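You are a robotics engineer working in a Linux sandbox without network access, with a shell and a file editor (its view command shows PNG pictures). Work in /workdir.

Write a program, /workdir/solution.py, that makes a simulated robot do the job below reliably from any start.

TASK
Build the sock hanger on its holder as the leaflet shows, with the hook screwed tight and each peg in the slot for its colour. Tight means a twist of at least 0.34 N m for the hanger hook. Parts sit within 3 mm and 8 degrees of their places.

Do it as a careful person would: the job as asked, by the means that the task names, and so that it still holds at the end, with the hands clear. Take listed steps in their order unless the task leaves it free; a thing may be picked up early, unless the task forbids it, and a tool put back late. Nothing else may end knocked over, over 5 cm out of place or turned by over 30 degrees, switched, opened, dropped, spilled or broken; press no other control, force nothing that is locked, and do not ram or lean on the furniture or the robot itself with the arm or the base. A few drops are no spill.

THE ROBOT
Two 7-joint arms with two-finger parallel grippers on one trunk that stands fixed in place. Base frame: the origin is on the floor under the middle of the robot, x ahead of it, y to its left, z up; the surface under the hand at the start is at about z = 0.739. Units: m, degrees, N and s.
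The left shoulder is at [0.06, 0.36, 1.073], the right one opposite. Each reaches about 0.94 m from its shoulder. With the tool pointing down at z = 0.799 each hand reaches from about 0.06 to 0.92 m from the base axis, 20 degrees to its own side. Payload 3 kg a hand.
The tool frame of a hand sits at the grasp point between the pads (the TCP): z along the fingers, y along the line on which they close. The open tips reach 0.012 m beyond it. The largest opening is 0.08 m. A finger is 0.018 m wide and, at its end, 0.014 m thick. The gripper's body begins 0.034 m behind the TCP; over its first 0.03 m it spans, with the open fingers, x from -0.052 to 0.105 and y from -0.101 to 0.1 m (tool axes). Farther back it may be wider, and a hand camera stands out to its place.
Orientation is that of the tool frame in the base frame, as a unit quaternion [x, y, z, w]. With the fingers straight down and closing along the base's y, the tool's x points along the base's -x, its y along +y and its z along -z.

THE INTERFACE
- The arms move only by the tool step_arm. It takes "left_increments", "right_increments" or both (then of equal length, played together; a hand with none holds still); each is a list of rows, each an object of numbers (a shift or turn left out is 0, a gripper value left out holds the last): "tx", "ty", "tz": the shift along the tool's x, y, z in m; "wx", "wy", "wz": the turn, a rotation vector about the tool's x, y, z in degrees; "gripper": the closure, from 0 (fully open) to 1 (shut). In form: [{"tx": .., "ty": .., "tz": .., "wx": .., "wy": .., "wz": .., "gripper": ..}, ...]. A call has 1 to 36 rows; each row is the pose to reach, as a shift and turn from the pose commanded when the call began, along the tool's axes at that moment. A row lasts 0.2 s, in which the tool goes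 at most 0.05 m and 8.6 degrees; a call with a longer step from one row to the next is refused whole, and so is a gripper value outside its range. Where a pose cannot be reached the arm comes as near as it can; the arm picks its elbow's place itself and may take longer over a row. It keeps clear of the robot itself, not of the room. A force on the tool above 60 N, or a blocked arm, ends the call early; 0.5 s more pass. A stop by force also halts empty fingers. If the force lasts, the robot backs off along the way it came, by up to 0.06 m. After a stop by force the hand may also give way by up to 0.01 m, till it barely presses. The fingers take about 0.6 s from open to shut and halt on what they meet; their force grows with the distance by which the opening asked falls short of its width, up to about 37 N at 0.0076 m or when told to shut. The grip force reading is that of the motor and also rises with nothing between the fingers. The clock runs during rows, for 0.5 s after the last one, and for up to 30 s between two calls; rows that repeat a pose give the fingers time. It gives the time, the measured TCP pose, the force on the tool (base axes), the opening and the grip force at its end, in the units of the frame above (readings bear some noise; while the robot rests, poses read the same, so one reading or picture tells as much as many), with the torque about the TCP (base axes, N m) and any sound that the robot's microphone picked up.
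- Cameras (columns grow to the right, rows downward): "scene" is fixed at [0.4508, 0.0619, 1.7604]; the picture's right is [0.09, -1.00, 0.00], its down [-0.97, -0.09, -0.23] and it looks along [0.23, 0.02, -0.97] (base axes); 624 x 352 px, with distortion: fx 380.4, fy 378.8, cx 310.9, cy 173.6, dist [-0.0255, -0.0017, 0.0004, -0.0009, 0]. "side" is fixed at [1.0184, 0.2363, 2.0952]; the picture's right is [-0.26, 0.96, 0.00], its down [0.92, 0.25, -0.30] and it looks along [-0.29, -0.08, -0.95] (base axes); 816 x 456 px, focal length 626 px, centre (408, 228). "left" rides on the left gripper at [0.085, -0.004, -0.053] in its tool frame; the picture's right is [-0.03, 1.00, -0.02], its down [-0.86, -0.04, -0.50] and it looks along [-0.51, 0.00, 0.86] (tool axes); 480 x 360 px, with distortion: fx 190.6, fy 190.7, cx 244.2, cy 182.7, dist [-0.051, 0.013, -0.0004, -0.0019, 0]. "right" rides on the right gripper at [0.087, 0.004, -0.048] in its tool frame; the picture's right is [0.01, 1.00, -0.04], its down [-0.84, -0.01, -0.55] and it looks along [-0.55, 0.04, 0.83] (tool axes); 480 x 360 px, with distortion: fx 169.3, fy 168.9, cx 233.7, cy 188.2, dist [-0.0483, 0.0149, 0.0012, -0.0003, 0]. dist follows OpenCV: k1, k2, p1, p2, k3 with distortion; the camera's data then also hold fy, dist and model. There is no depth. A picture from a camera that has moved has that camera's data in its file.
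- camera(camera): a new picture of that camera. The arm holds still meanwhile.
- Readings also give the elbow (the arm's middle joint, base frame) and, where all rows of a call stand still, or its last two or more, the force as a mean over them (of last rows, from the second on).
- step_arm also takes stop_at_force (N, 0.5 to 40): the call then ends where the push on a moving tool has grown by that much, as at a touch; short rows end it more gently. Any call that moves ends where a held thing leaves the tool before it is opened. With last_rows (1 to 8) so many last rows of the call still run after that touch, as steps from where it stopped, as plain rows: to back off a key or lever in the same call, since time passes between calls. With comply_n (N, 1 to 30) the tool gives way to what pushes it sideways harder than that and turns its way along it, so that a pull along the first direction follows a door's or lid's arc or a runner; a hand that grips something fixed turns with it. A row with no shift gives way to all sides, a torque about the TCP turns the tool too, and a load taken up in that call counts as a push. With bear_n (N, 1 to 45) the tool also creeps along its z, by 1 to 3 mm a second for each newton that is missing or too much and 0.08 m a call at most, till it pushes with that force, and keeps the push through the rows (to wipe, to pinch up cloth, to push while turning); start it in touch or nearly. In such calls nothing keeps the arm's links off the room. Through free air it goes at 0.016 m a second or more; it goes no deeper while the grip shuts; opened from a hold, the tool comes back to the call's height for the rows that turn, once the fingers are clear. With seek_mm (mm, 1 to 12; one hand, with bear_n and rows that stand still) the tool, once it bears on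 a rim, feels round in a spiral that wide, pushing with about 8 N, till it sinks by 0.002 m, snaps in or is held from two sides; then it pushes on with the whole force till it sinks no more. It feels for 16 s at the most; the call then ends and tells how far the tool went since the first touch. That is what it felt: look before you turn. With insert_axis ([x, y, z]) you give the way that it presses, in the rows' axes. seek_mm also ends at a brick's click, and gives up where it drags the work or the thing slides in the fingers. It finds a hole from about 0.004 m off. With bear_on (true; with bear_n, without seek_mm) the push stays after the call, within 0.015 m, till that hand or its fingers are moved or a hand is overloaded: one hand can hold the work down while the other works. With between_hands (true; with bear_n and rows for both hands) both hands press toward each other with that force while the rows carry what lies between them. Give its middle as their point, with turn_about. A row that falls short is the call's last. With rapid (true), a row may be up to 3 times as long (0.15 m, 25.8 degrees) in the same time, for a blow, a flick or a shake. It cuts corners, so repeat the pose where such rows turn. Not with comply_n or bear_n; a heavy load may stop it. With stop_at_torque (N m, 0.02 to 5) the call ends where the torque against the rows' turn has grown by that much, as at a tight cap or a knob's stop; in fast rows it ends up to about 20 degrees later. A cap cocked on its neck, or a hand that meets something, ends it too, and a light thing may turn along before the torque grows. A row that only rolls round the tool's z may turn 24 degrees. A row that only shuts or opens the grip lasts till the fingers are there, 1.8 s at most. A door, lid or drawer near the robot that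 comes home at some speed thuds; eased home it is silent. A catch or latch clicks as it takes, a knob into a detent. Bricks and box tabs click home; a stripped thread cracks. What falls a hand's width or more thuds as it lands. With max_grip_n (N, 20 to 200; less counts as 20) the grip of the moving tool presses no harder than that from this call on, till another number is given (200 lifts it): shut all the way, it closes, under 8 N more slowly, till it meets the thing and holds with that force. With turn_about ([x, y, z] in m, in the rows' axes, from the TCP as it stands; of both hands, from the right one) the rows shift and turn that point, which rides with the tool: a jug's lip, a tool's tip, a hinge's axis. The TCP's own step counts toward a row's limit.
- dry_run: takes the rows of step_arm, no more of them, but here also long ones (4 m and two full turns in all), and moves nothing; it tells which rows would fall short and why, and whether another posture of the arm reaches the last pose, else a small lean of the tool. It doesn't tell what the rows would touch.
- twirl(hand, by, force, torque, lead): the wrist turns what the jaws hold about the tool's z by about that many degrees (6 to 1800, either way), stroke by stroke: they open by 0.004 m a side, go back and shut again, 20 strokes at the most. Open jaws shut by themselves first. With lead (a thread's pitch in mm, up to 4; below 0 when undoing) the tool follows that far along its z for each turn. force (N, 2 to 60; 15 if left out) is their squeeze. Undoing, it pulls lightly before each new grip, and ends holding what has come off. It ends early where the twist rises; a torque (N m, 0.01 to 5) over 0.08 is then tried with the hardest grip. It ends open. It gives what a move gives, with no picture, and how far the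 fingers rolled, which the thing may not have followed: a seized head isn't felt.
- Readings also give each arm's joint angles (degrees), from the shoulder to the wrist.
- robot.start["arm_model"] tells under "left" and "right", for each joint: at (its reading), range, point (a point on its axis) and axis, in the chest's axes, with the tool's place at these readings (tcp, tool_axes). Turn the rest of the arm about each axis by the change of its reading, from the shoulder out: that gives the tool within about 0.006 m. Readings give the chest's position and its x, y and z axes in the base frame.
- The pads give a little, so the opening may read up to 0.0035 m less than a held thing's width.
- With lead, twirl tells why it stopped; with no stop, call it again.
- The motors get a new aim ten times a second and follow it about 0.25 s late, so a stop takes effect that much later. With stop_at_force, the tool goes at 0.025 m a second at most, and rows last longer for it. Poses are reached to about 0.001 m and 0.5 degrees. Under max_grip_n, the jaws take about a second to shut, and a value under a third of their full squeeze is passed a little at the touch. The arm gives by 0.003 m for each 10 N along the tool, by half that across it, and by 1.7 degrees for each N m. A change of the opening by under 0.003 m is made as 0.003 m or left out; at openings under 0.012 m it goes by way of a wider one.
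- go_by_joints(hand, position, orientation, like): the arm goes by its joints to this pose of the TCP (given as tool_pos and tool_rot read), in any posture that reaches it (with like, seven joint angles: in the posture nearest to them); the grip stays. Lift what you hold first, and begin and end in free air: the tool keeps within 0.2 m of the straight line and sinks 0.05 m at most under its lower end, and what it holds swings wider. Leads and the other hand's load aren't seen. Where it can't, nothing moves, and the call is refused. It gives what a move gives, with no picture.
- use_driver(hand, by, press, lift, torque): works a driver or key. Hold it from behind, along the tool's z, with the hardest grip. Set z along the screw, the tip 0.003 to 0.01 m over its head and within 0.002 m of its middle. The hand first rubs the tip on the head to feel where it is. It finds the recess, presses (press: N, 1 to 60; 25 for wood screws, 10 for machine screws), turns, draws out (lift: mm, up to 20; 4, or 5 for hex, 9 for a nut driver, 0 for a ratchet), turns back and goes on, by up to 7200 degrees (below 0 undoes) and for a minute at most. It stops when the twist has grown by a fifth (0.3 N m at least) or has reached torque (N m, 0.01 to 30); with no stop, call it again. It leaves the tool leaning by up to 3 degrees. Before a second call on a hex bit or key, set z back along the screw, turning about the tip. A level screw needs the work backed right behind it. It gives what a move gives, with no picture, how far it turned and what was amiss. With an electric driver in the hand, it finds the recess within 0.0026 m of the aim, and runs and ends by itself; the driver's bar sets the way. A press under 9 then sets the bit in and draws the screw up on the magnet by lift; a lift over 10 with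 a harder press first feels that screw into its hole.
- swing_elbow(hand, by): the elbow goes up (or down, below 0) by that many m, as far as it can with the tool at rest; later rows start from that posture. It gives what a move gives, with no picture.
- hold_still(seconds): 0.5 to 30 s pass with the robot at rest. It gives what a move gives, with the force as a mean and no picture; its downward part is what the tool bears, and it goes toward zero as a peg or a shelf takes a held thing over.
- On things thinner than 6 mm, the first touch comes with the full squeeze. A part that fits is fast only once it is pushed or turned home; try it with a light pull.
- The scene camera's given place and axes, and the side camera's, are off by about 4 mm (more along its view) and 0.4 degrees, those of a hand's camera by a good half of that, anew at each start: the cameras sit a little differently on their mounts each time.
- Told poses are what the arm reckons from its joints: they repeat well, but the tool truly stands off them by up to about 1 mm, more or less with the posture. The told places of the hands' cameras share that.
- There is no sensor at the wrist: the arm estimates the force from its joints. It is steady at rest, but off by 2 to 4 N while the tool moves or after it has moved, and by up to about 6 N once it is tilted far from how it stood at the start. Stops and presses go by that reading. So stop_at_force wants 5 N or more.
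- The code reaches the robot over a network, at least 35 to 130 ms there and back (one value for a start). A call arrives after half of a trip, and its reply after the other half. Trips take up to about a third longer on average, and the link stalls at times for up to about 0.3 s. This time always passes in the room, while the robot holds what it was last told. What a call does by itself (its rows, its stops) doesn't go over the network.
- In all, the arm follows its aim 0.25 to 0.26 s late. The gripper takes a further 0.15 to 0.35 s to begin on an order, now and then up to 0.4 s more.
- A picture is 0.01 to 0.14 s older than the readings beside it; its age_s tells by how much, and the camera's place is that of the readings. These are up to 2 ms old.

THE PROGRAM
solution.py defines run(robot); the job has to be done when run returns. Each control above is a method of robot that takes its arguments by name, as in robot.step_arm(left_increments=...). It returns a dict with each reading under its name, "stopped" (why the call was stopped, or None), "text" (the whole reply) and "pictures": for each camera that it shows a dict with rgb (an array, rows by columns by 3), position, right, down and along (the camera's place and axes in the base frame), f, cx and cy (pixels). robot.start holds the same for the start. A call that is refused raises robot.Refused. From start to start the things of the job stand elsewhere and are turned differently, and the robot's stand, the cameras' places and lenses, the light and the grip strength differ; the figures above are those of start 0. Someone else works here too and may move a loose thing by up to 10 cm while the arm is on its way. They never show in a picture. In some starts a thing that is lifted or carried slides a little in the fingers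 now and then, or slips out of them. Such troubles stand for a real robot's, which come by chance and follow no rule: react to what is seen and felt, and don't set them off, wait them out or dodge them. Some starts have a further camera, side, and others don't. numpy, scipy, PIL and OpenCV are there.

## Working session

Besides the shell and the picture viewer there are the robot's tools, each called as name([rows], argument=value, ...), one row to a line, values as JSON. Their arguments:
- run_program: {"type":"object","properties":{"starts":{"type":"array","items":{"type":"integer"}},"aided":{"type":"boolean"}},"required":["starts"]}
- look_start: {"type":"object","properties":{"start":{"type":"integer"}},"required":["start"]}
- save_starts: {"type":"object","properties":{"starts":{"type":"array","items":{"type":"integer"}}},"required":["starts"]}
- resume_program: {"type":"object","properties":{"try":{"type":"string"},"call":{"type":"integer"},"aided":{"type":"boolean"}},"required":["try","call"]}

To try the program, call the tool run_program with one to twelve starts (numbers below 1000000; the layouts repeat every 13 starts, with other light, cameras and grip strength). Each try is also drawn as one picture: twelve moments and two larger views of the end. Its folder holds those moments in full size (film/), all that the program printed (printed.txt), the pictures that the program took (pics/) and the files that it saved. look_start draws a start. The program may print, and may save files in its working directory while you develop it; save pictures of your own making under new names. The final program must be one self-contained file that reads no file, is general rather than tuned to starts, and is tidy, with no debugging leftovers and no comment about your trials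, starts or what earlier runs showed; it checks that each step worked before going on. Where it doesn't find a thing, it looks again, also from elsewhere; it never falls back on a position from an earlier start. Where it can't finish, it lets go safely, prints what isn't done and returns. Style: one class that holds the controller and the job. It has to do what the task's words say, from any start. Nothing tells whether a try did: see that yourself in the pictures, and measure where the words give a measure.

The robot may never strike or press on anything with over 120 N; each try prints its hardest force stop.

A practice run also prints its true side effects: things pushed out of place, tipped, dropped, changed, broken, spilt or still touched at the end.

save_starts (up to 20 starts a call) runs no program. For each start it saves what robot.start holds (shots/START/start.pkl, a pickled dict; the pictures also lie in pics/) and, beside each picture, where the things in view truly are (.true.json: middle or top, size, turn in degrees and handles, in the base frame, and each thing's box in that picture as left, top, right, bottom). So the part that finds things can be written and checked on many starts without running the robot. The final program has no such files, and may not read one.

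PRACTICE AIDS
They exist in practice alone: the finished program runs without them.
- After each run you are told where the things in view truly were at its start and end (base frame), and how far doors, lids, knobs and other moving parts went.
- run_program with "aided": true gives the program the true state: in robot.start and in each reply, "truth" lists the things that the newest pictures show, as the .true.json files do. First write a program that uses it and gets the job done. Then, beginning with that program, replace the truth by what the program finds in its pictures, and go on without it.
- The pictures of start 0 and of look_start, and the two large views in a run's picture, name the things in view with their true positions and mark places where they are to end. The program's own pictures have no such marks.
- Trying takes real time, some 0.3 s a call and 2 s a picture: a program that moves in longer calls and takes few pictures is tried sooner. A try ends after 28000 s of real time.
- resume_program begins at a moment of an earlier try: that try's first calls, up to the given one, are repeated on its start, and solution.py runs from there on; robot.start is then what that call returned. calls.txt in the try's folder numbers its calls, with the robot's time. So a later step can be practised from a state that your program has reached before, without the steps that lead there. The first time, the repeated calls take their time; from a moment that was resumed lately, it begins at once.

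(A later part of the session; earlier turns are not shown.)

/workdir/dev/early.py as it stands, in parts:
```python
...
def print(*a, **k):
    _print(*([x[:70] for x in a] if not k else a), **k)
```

View /workdir/runs/047_start147/film.png

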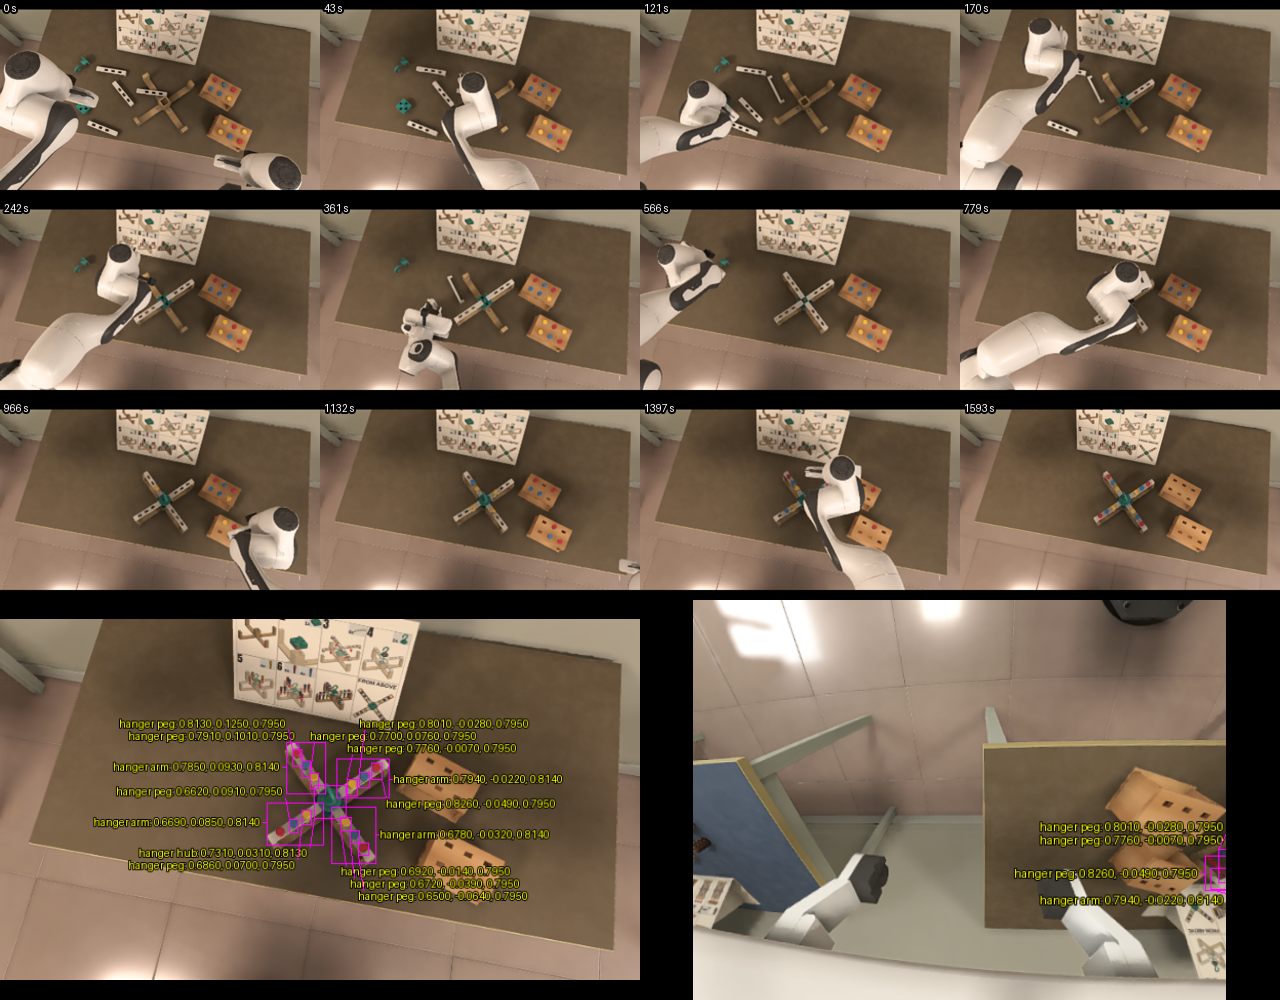

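```bash
cd /workdir && rm -f tmp/a.png tmp/b.png tmp/c.png && python - <<'E'
import cv2,glob,numpy as np
def pics(s): return sorted((int(p.split('/')[-1].split('_')[0]),p) for p in glob.glob(f'runs/047_start{s}/pics/*.png'))
def tile(p,t,size):
    c=cv2.resize(np.ascontiguousarray(cv2.imread(p)[::-1,::-1]),size,interpolation=cv2.INTER_AREA); cv2.putText(c,t,(4,16),0,.5,(0,255,255),2); return c
P=pics(147); print([n for n,_ in P][:40])
C=[int(l.split()[0]) for l in open('runs/047_start147/calls.txt') if 'camera' in l]; print(C[:36],len(P),len(C))
off=len(P)-len(C)
A=[tile(p,str(C[i]),(400,300)) for i,(n,p) in enumerate(P[off:]) if 12<=i<20]
cv2.imwrite('tmp/a.png',np.vstack([np.hstack(A[i:i+4]) for i in (0,4)]))
rows=[]
for s,calls in {137:(61,98,213),138:(118,140,172),139:(49,85,188),140:(47,75),141:(157,),142:(48,),143:(120,),144:(115,163),145:(49,146),146:(139,),147:(100,139,186)}.items():
    P=pics(s); C=[int(l.split()[0]) for l in open(f'runs/047_start{s}/calls.txt') if 'camera' in l]; P=P[len(P)-len(C):]
    for c in calls:
        i=C.index(c); rows.append(np.hstack([tile(P[j][1],f'{s}:{C[j]}',(264,198)) for j in (i-2,i-1,i,i+1,i+2,i+4)]))
for k,f in enumerate('bcd'): cv2.imwrite(f'tmp/{f}.png',np.vstack(rows[8*k:8*k+8]))
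E
```

```text
[0, 0, 0, 0, 3, 6, 10, 12, 14, 17, 19, 22, 24, 29, 31, 34, 36, 39, 45, 61, 70, 77, 79, 83, 91, 98, 102, 111, 122, 126, 129, 133, 135, 137, 142, 145, 149, 152, 155, 167]
[3, 5, 8, 10, 12, 14, 16, 18, 20, 23, 25, 27, 29, 31, 35, 48, 55, 61, 63, 66, 73, 79, 82, 90, 100, 103, 106, 109, 111, 113, 117, 120, 123, 125, 128, 139] 118 114
```

View /workdir/tmp/a.png

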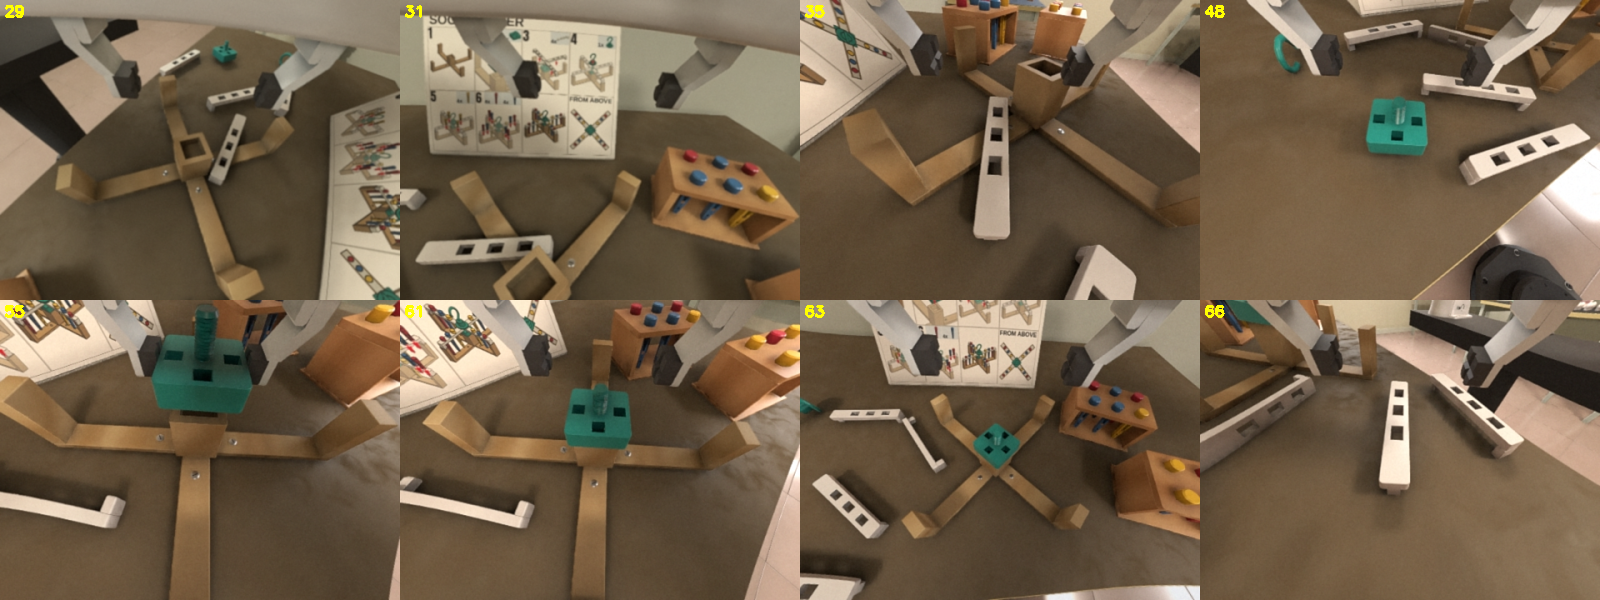

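View /workdir/tmp/b.png

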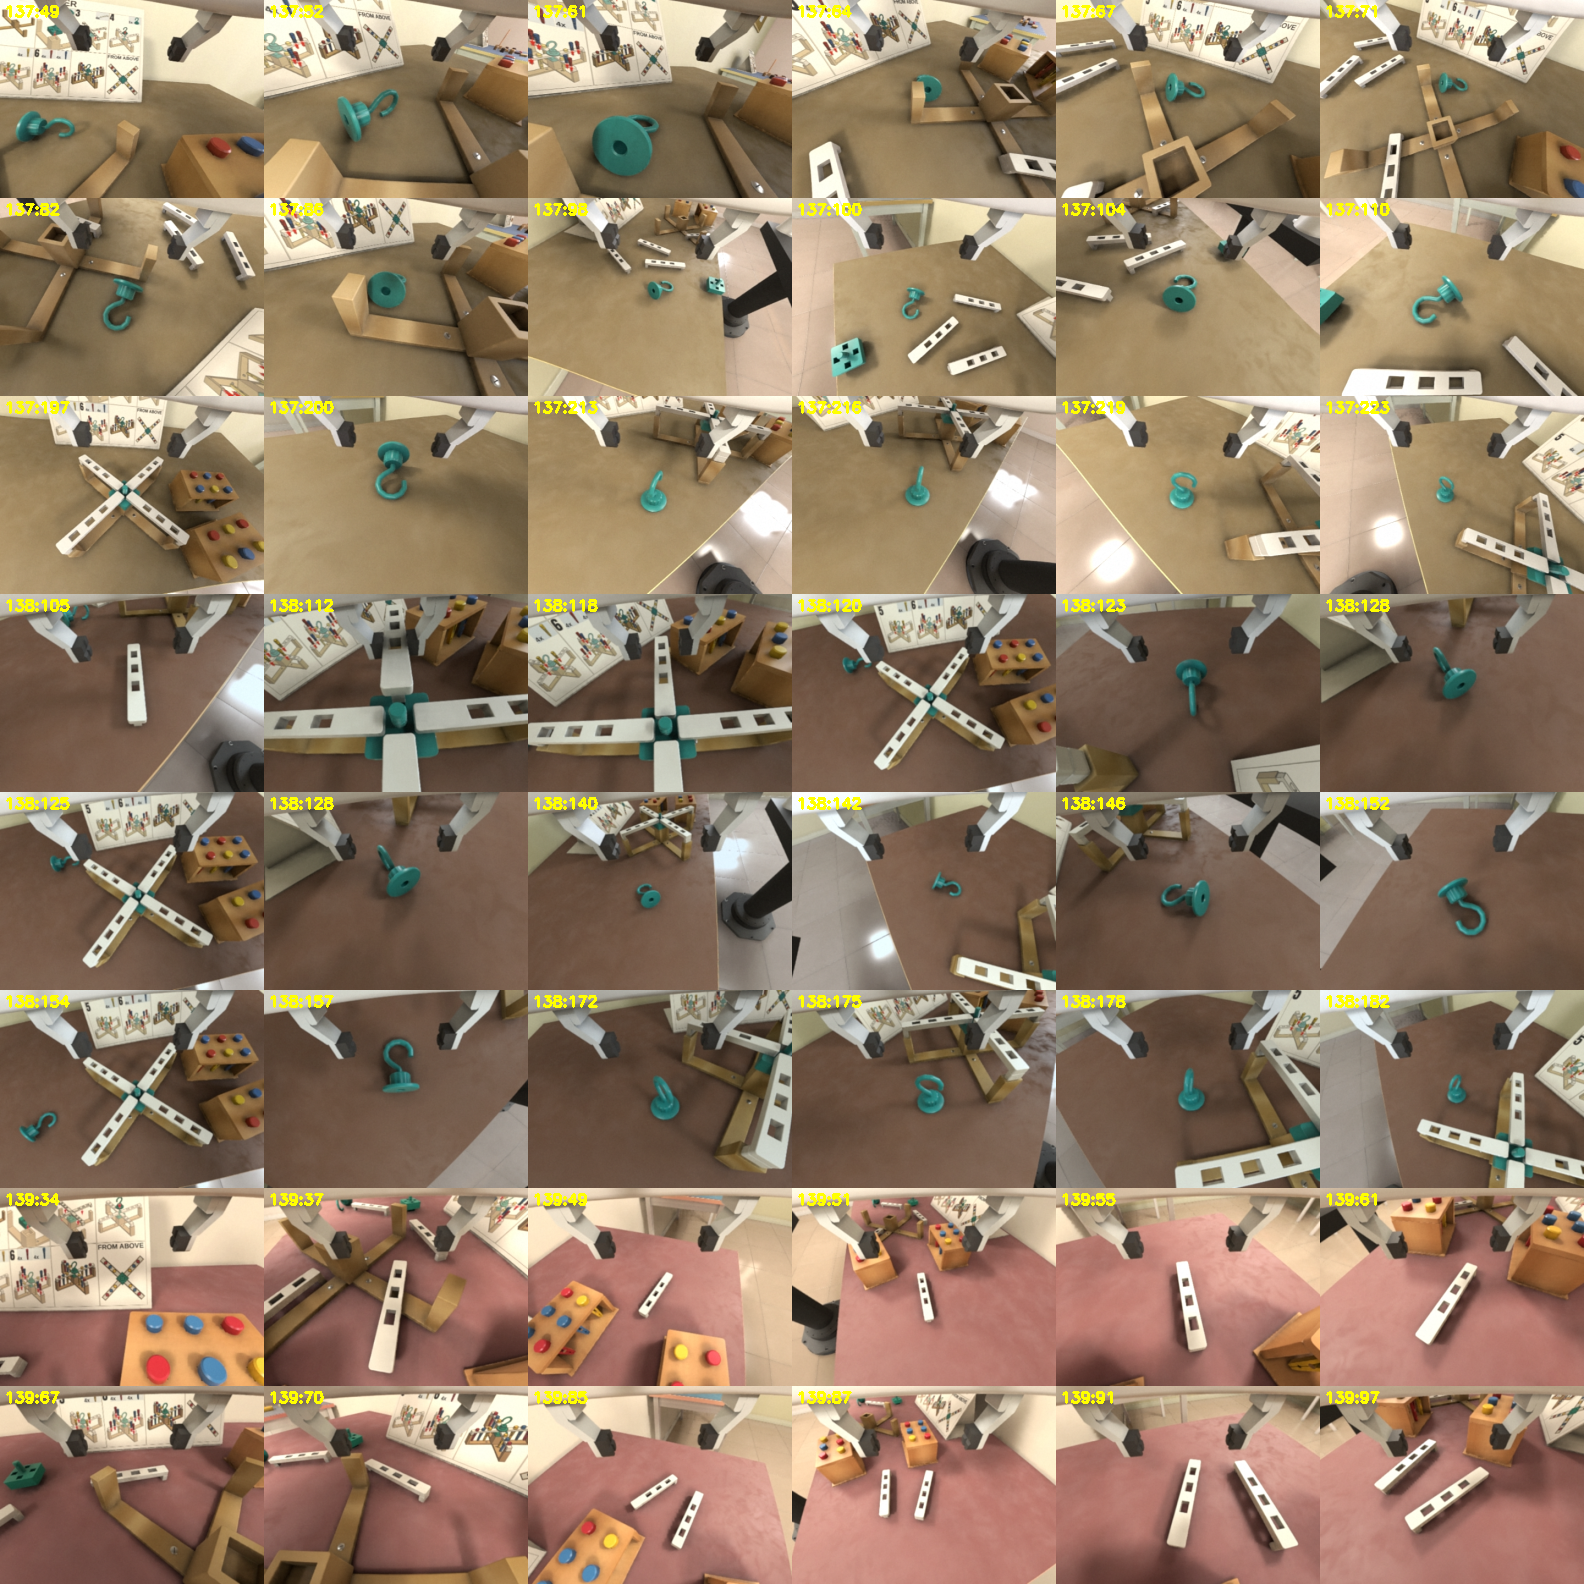

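View /workdir/tmp/c.png

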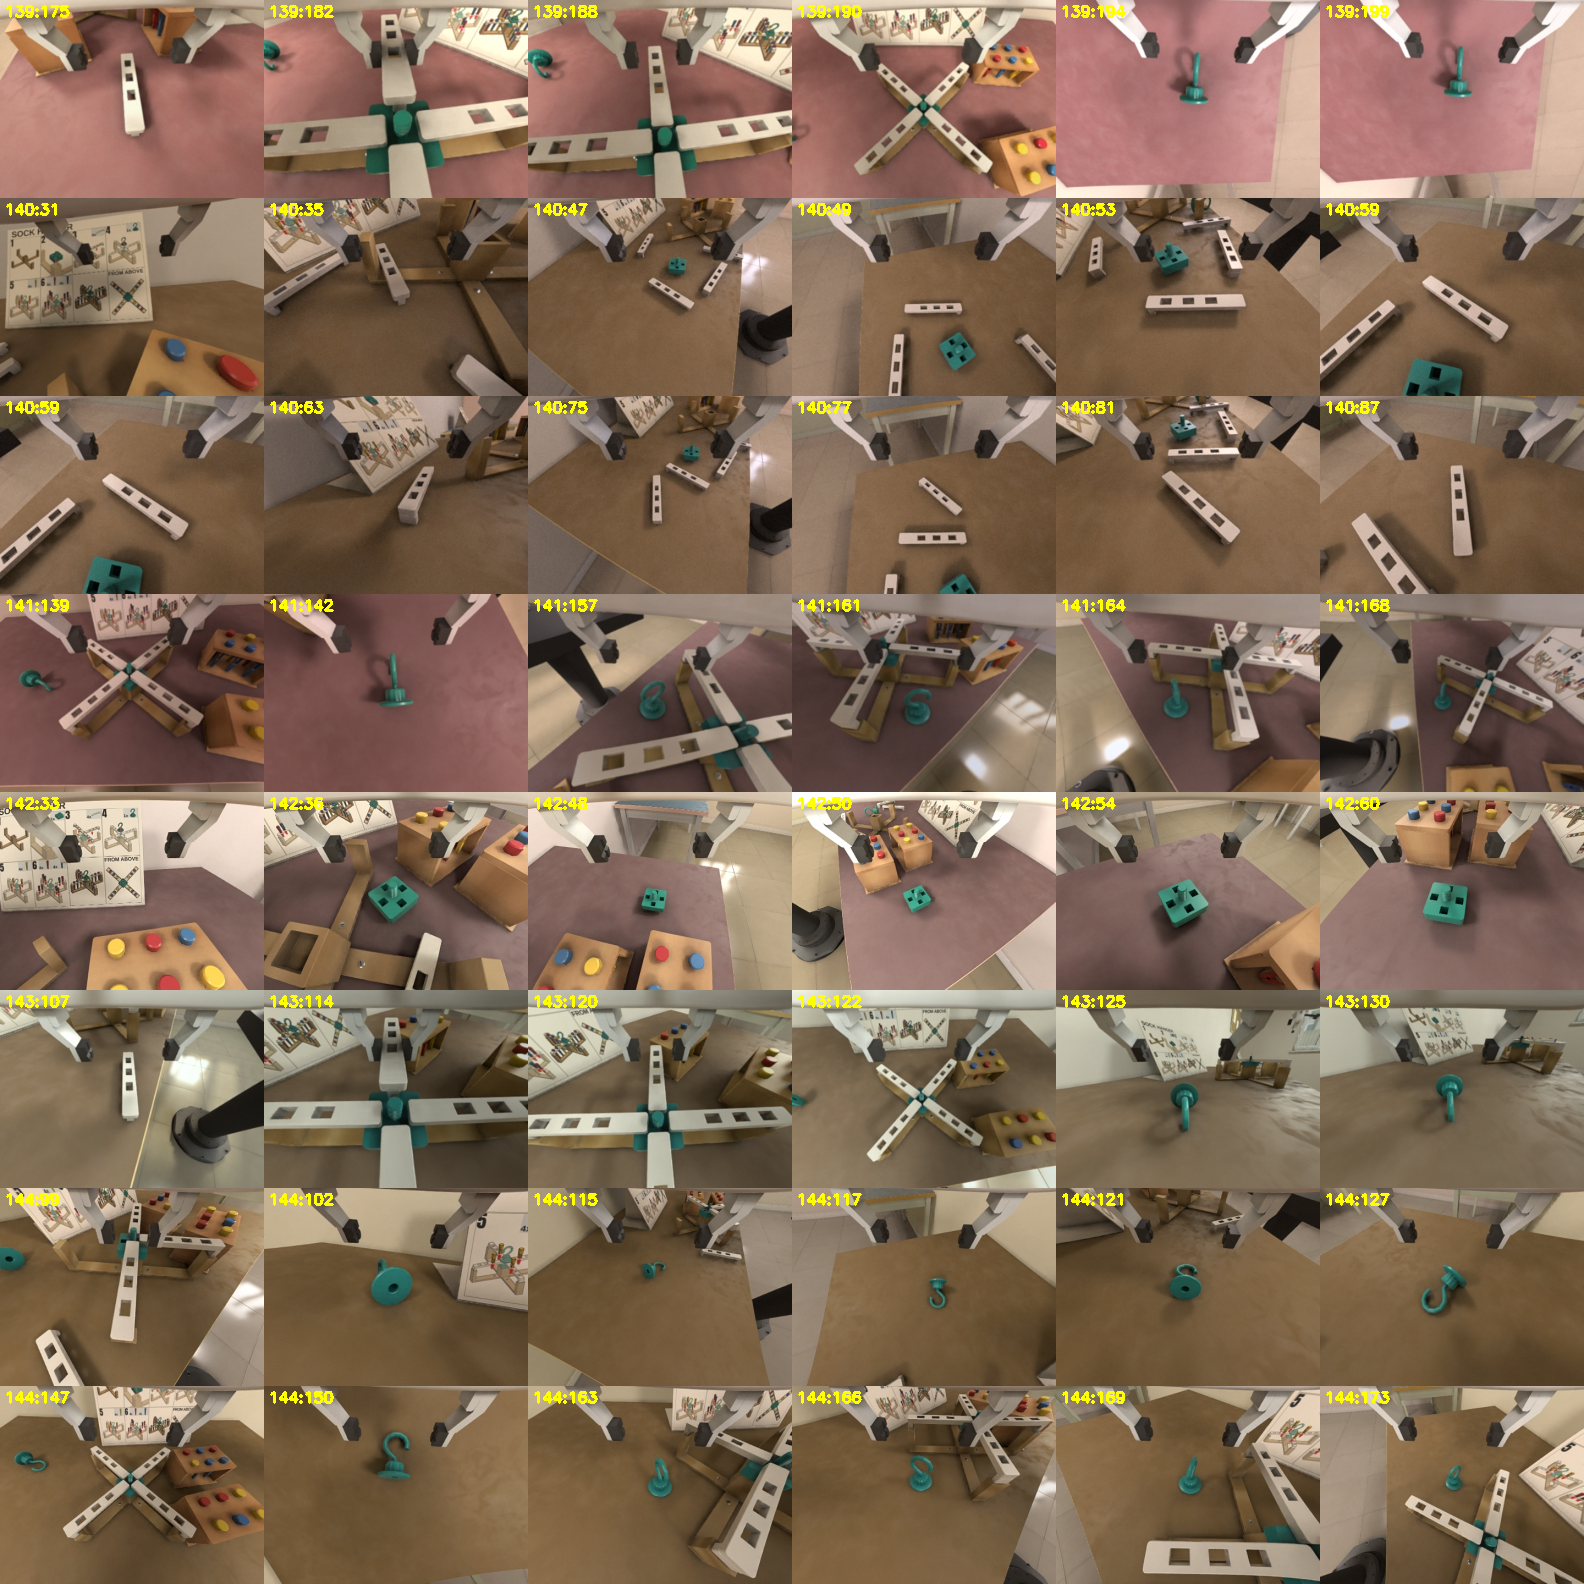

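View /workdir/tmp/d.png

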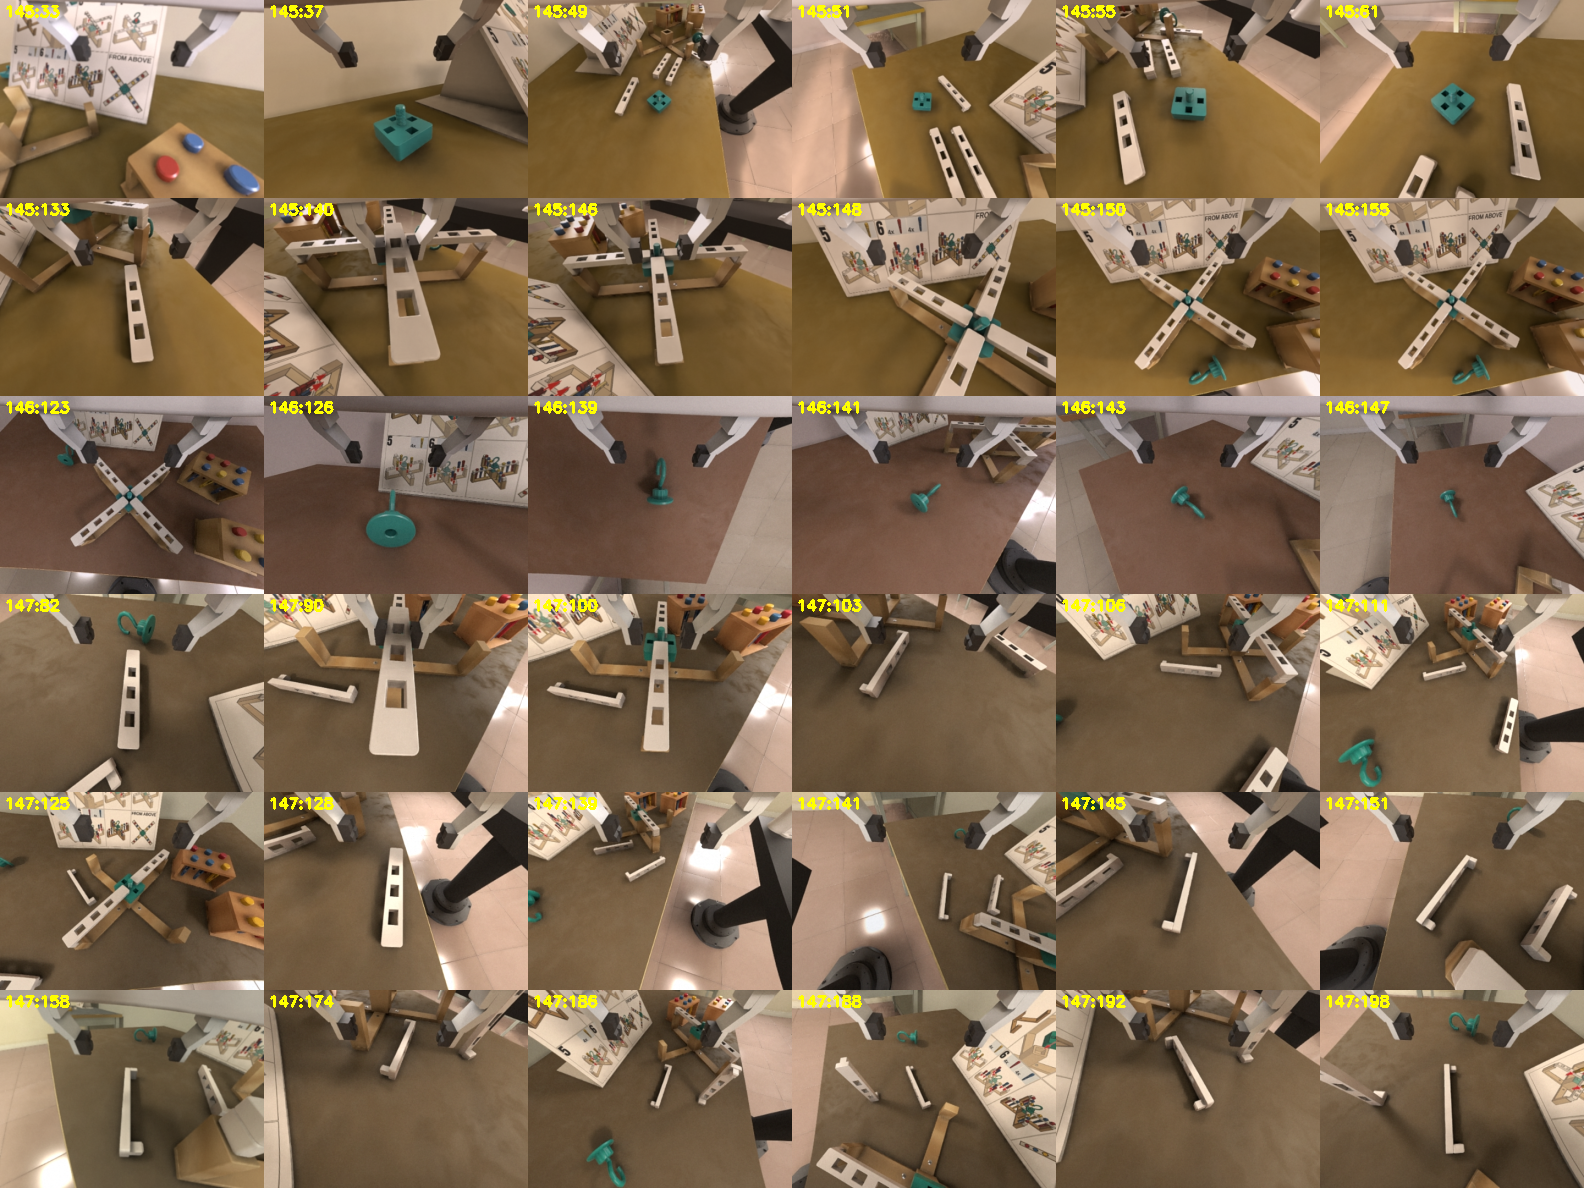

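```bash
cd /workdir && grep -H . runs/031_*/printed.txt | cut -c1-170; cmp solution.py final_047.py && cmp solution.py runs/047_start136/solution.py && echo "solution.py is the tested file"
```

```text
runs/031_start54/printed.txt:The hanger isn't finished: no white arm can be brought to its seat. Parts not in place: arm 3, hook, yellow peg of arm 1, yellow peg of arm 2
runs/031_start59/printed.txt:The hanger isn't finished: no yellow peg can be brought to its seat. Parts not in place: yellow peg of arm 3, blue peg of arm 1, blue peg of 
runs/031_start63/printed.txt:The hanger isn't finished: no white arm can be brought to its seat. Parts not in place: arm 2, hook, yellow peg of arm 1, yellow peg of arm 2
solution.py is the tested file
```

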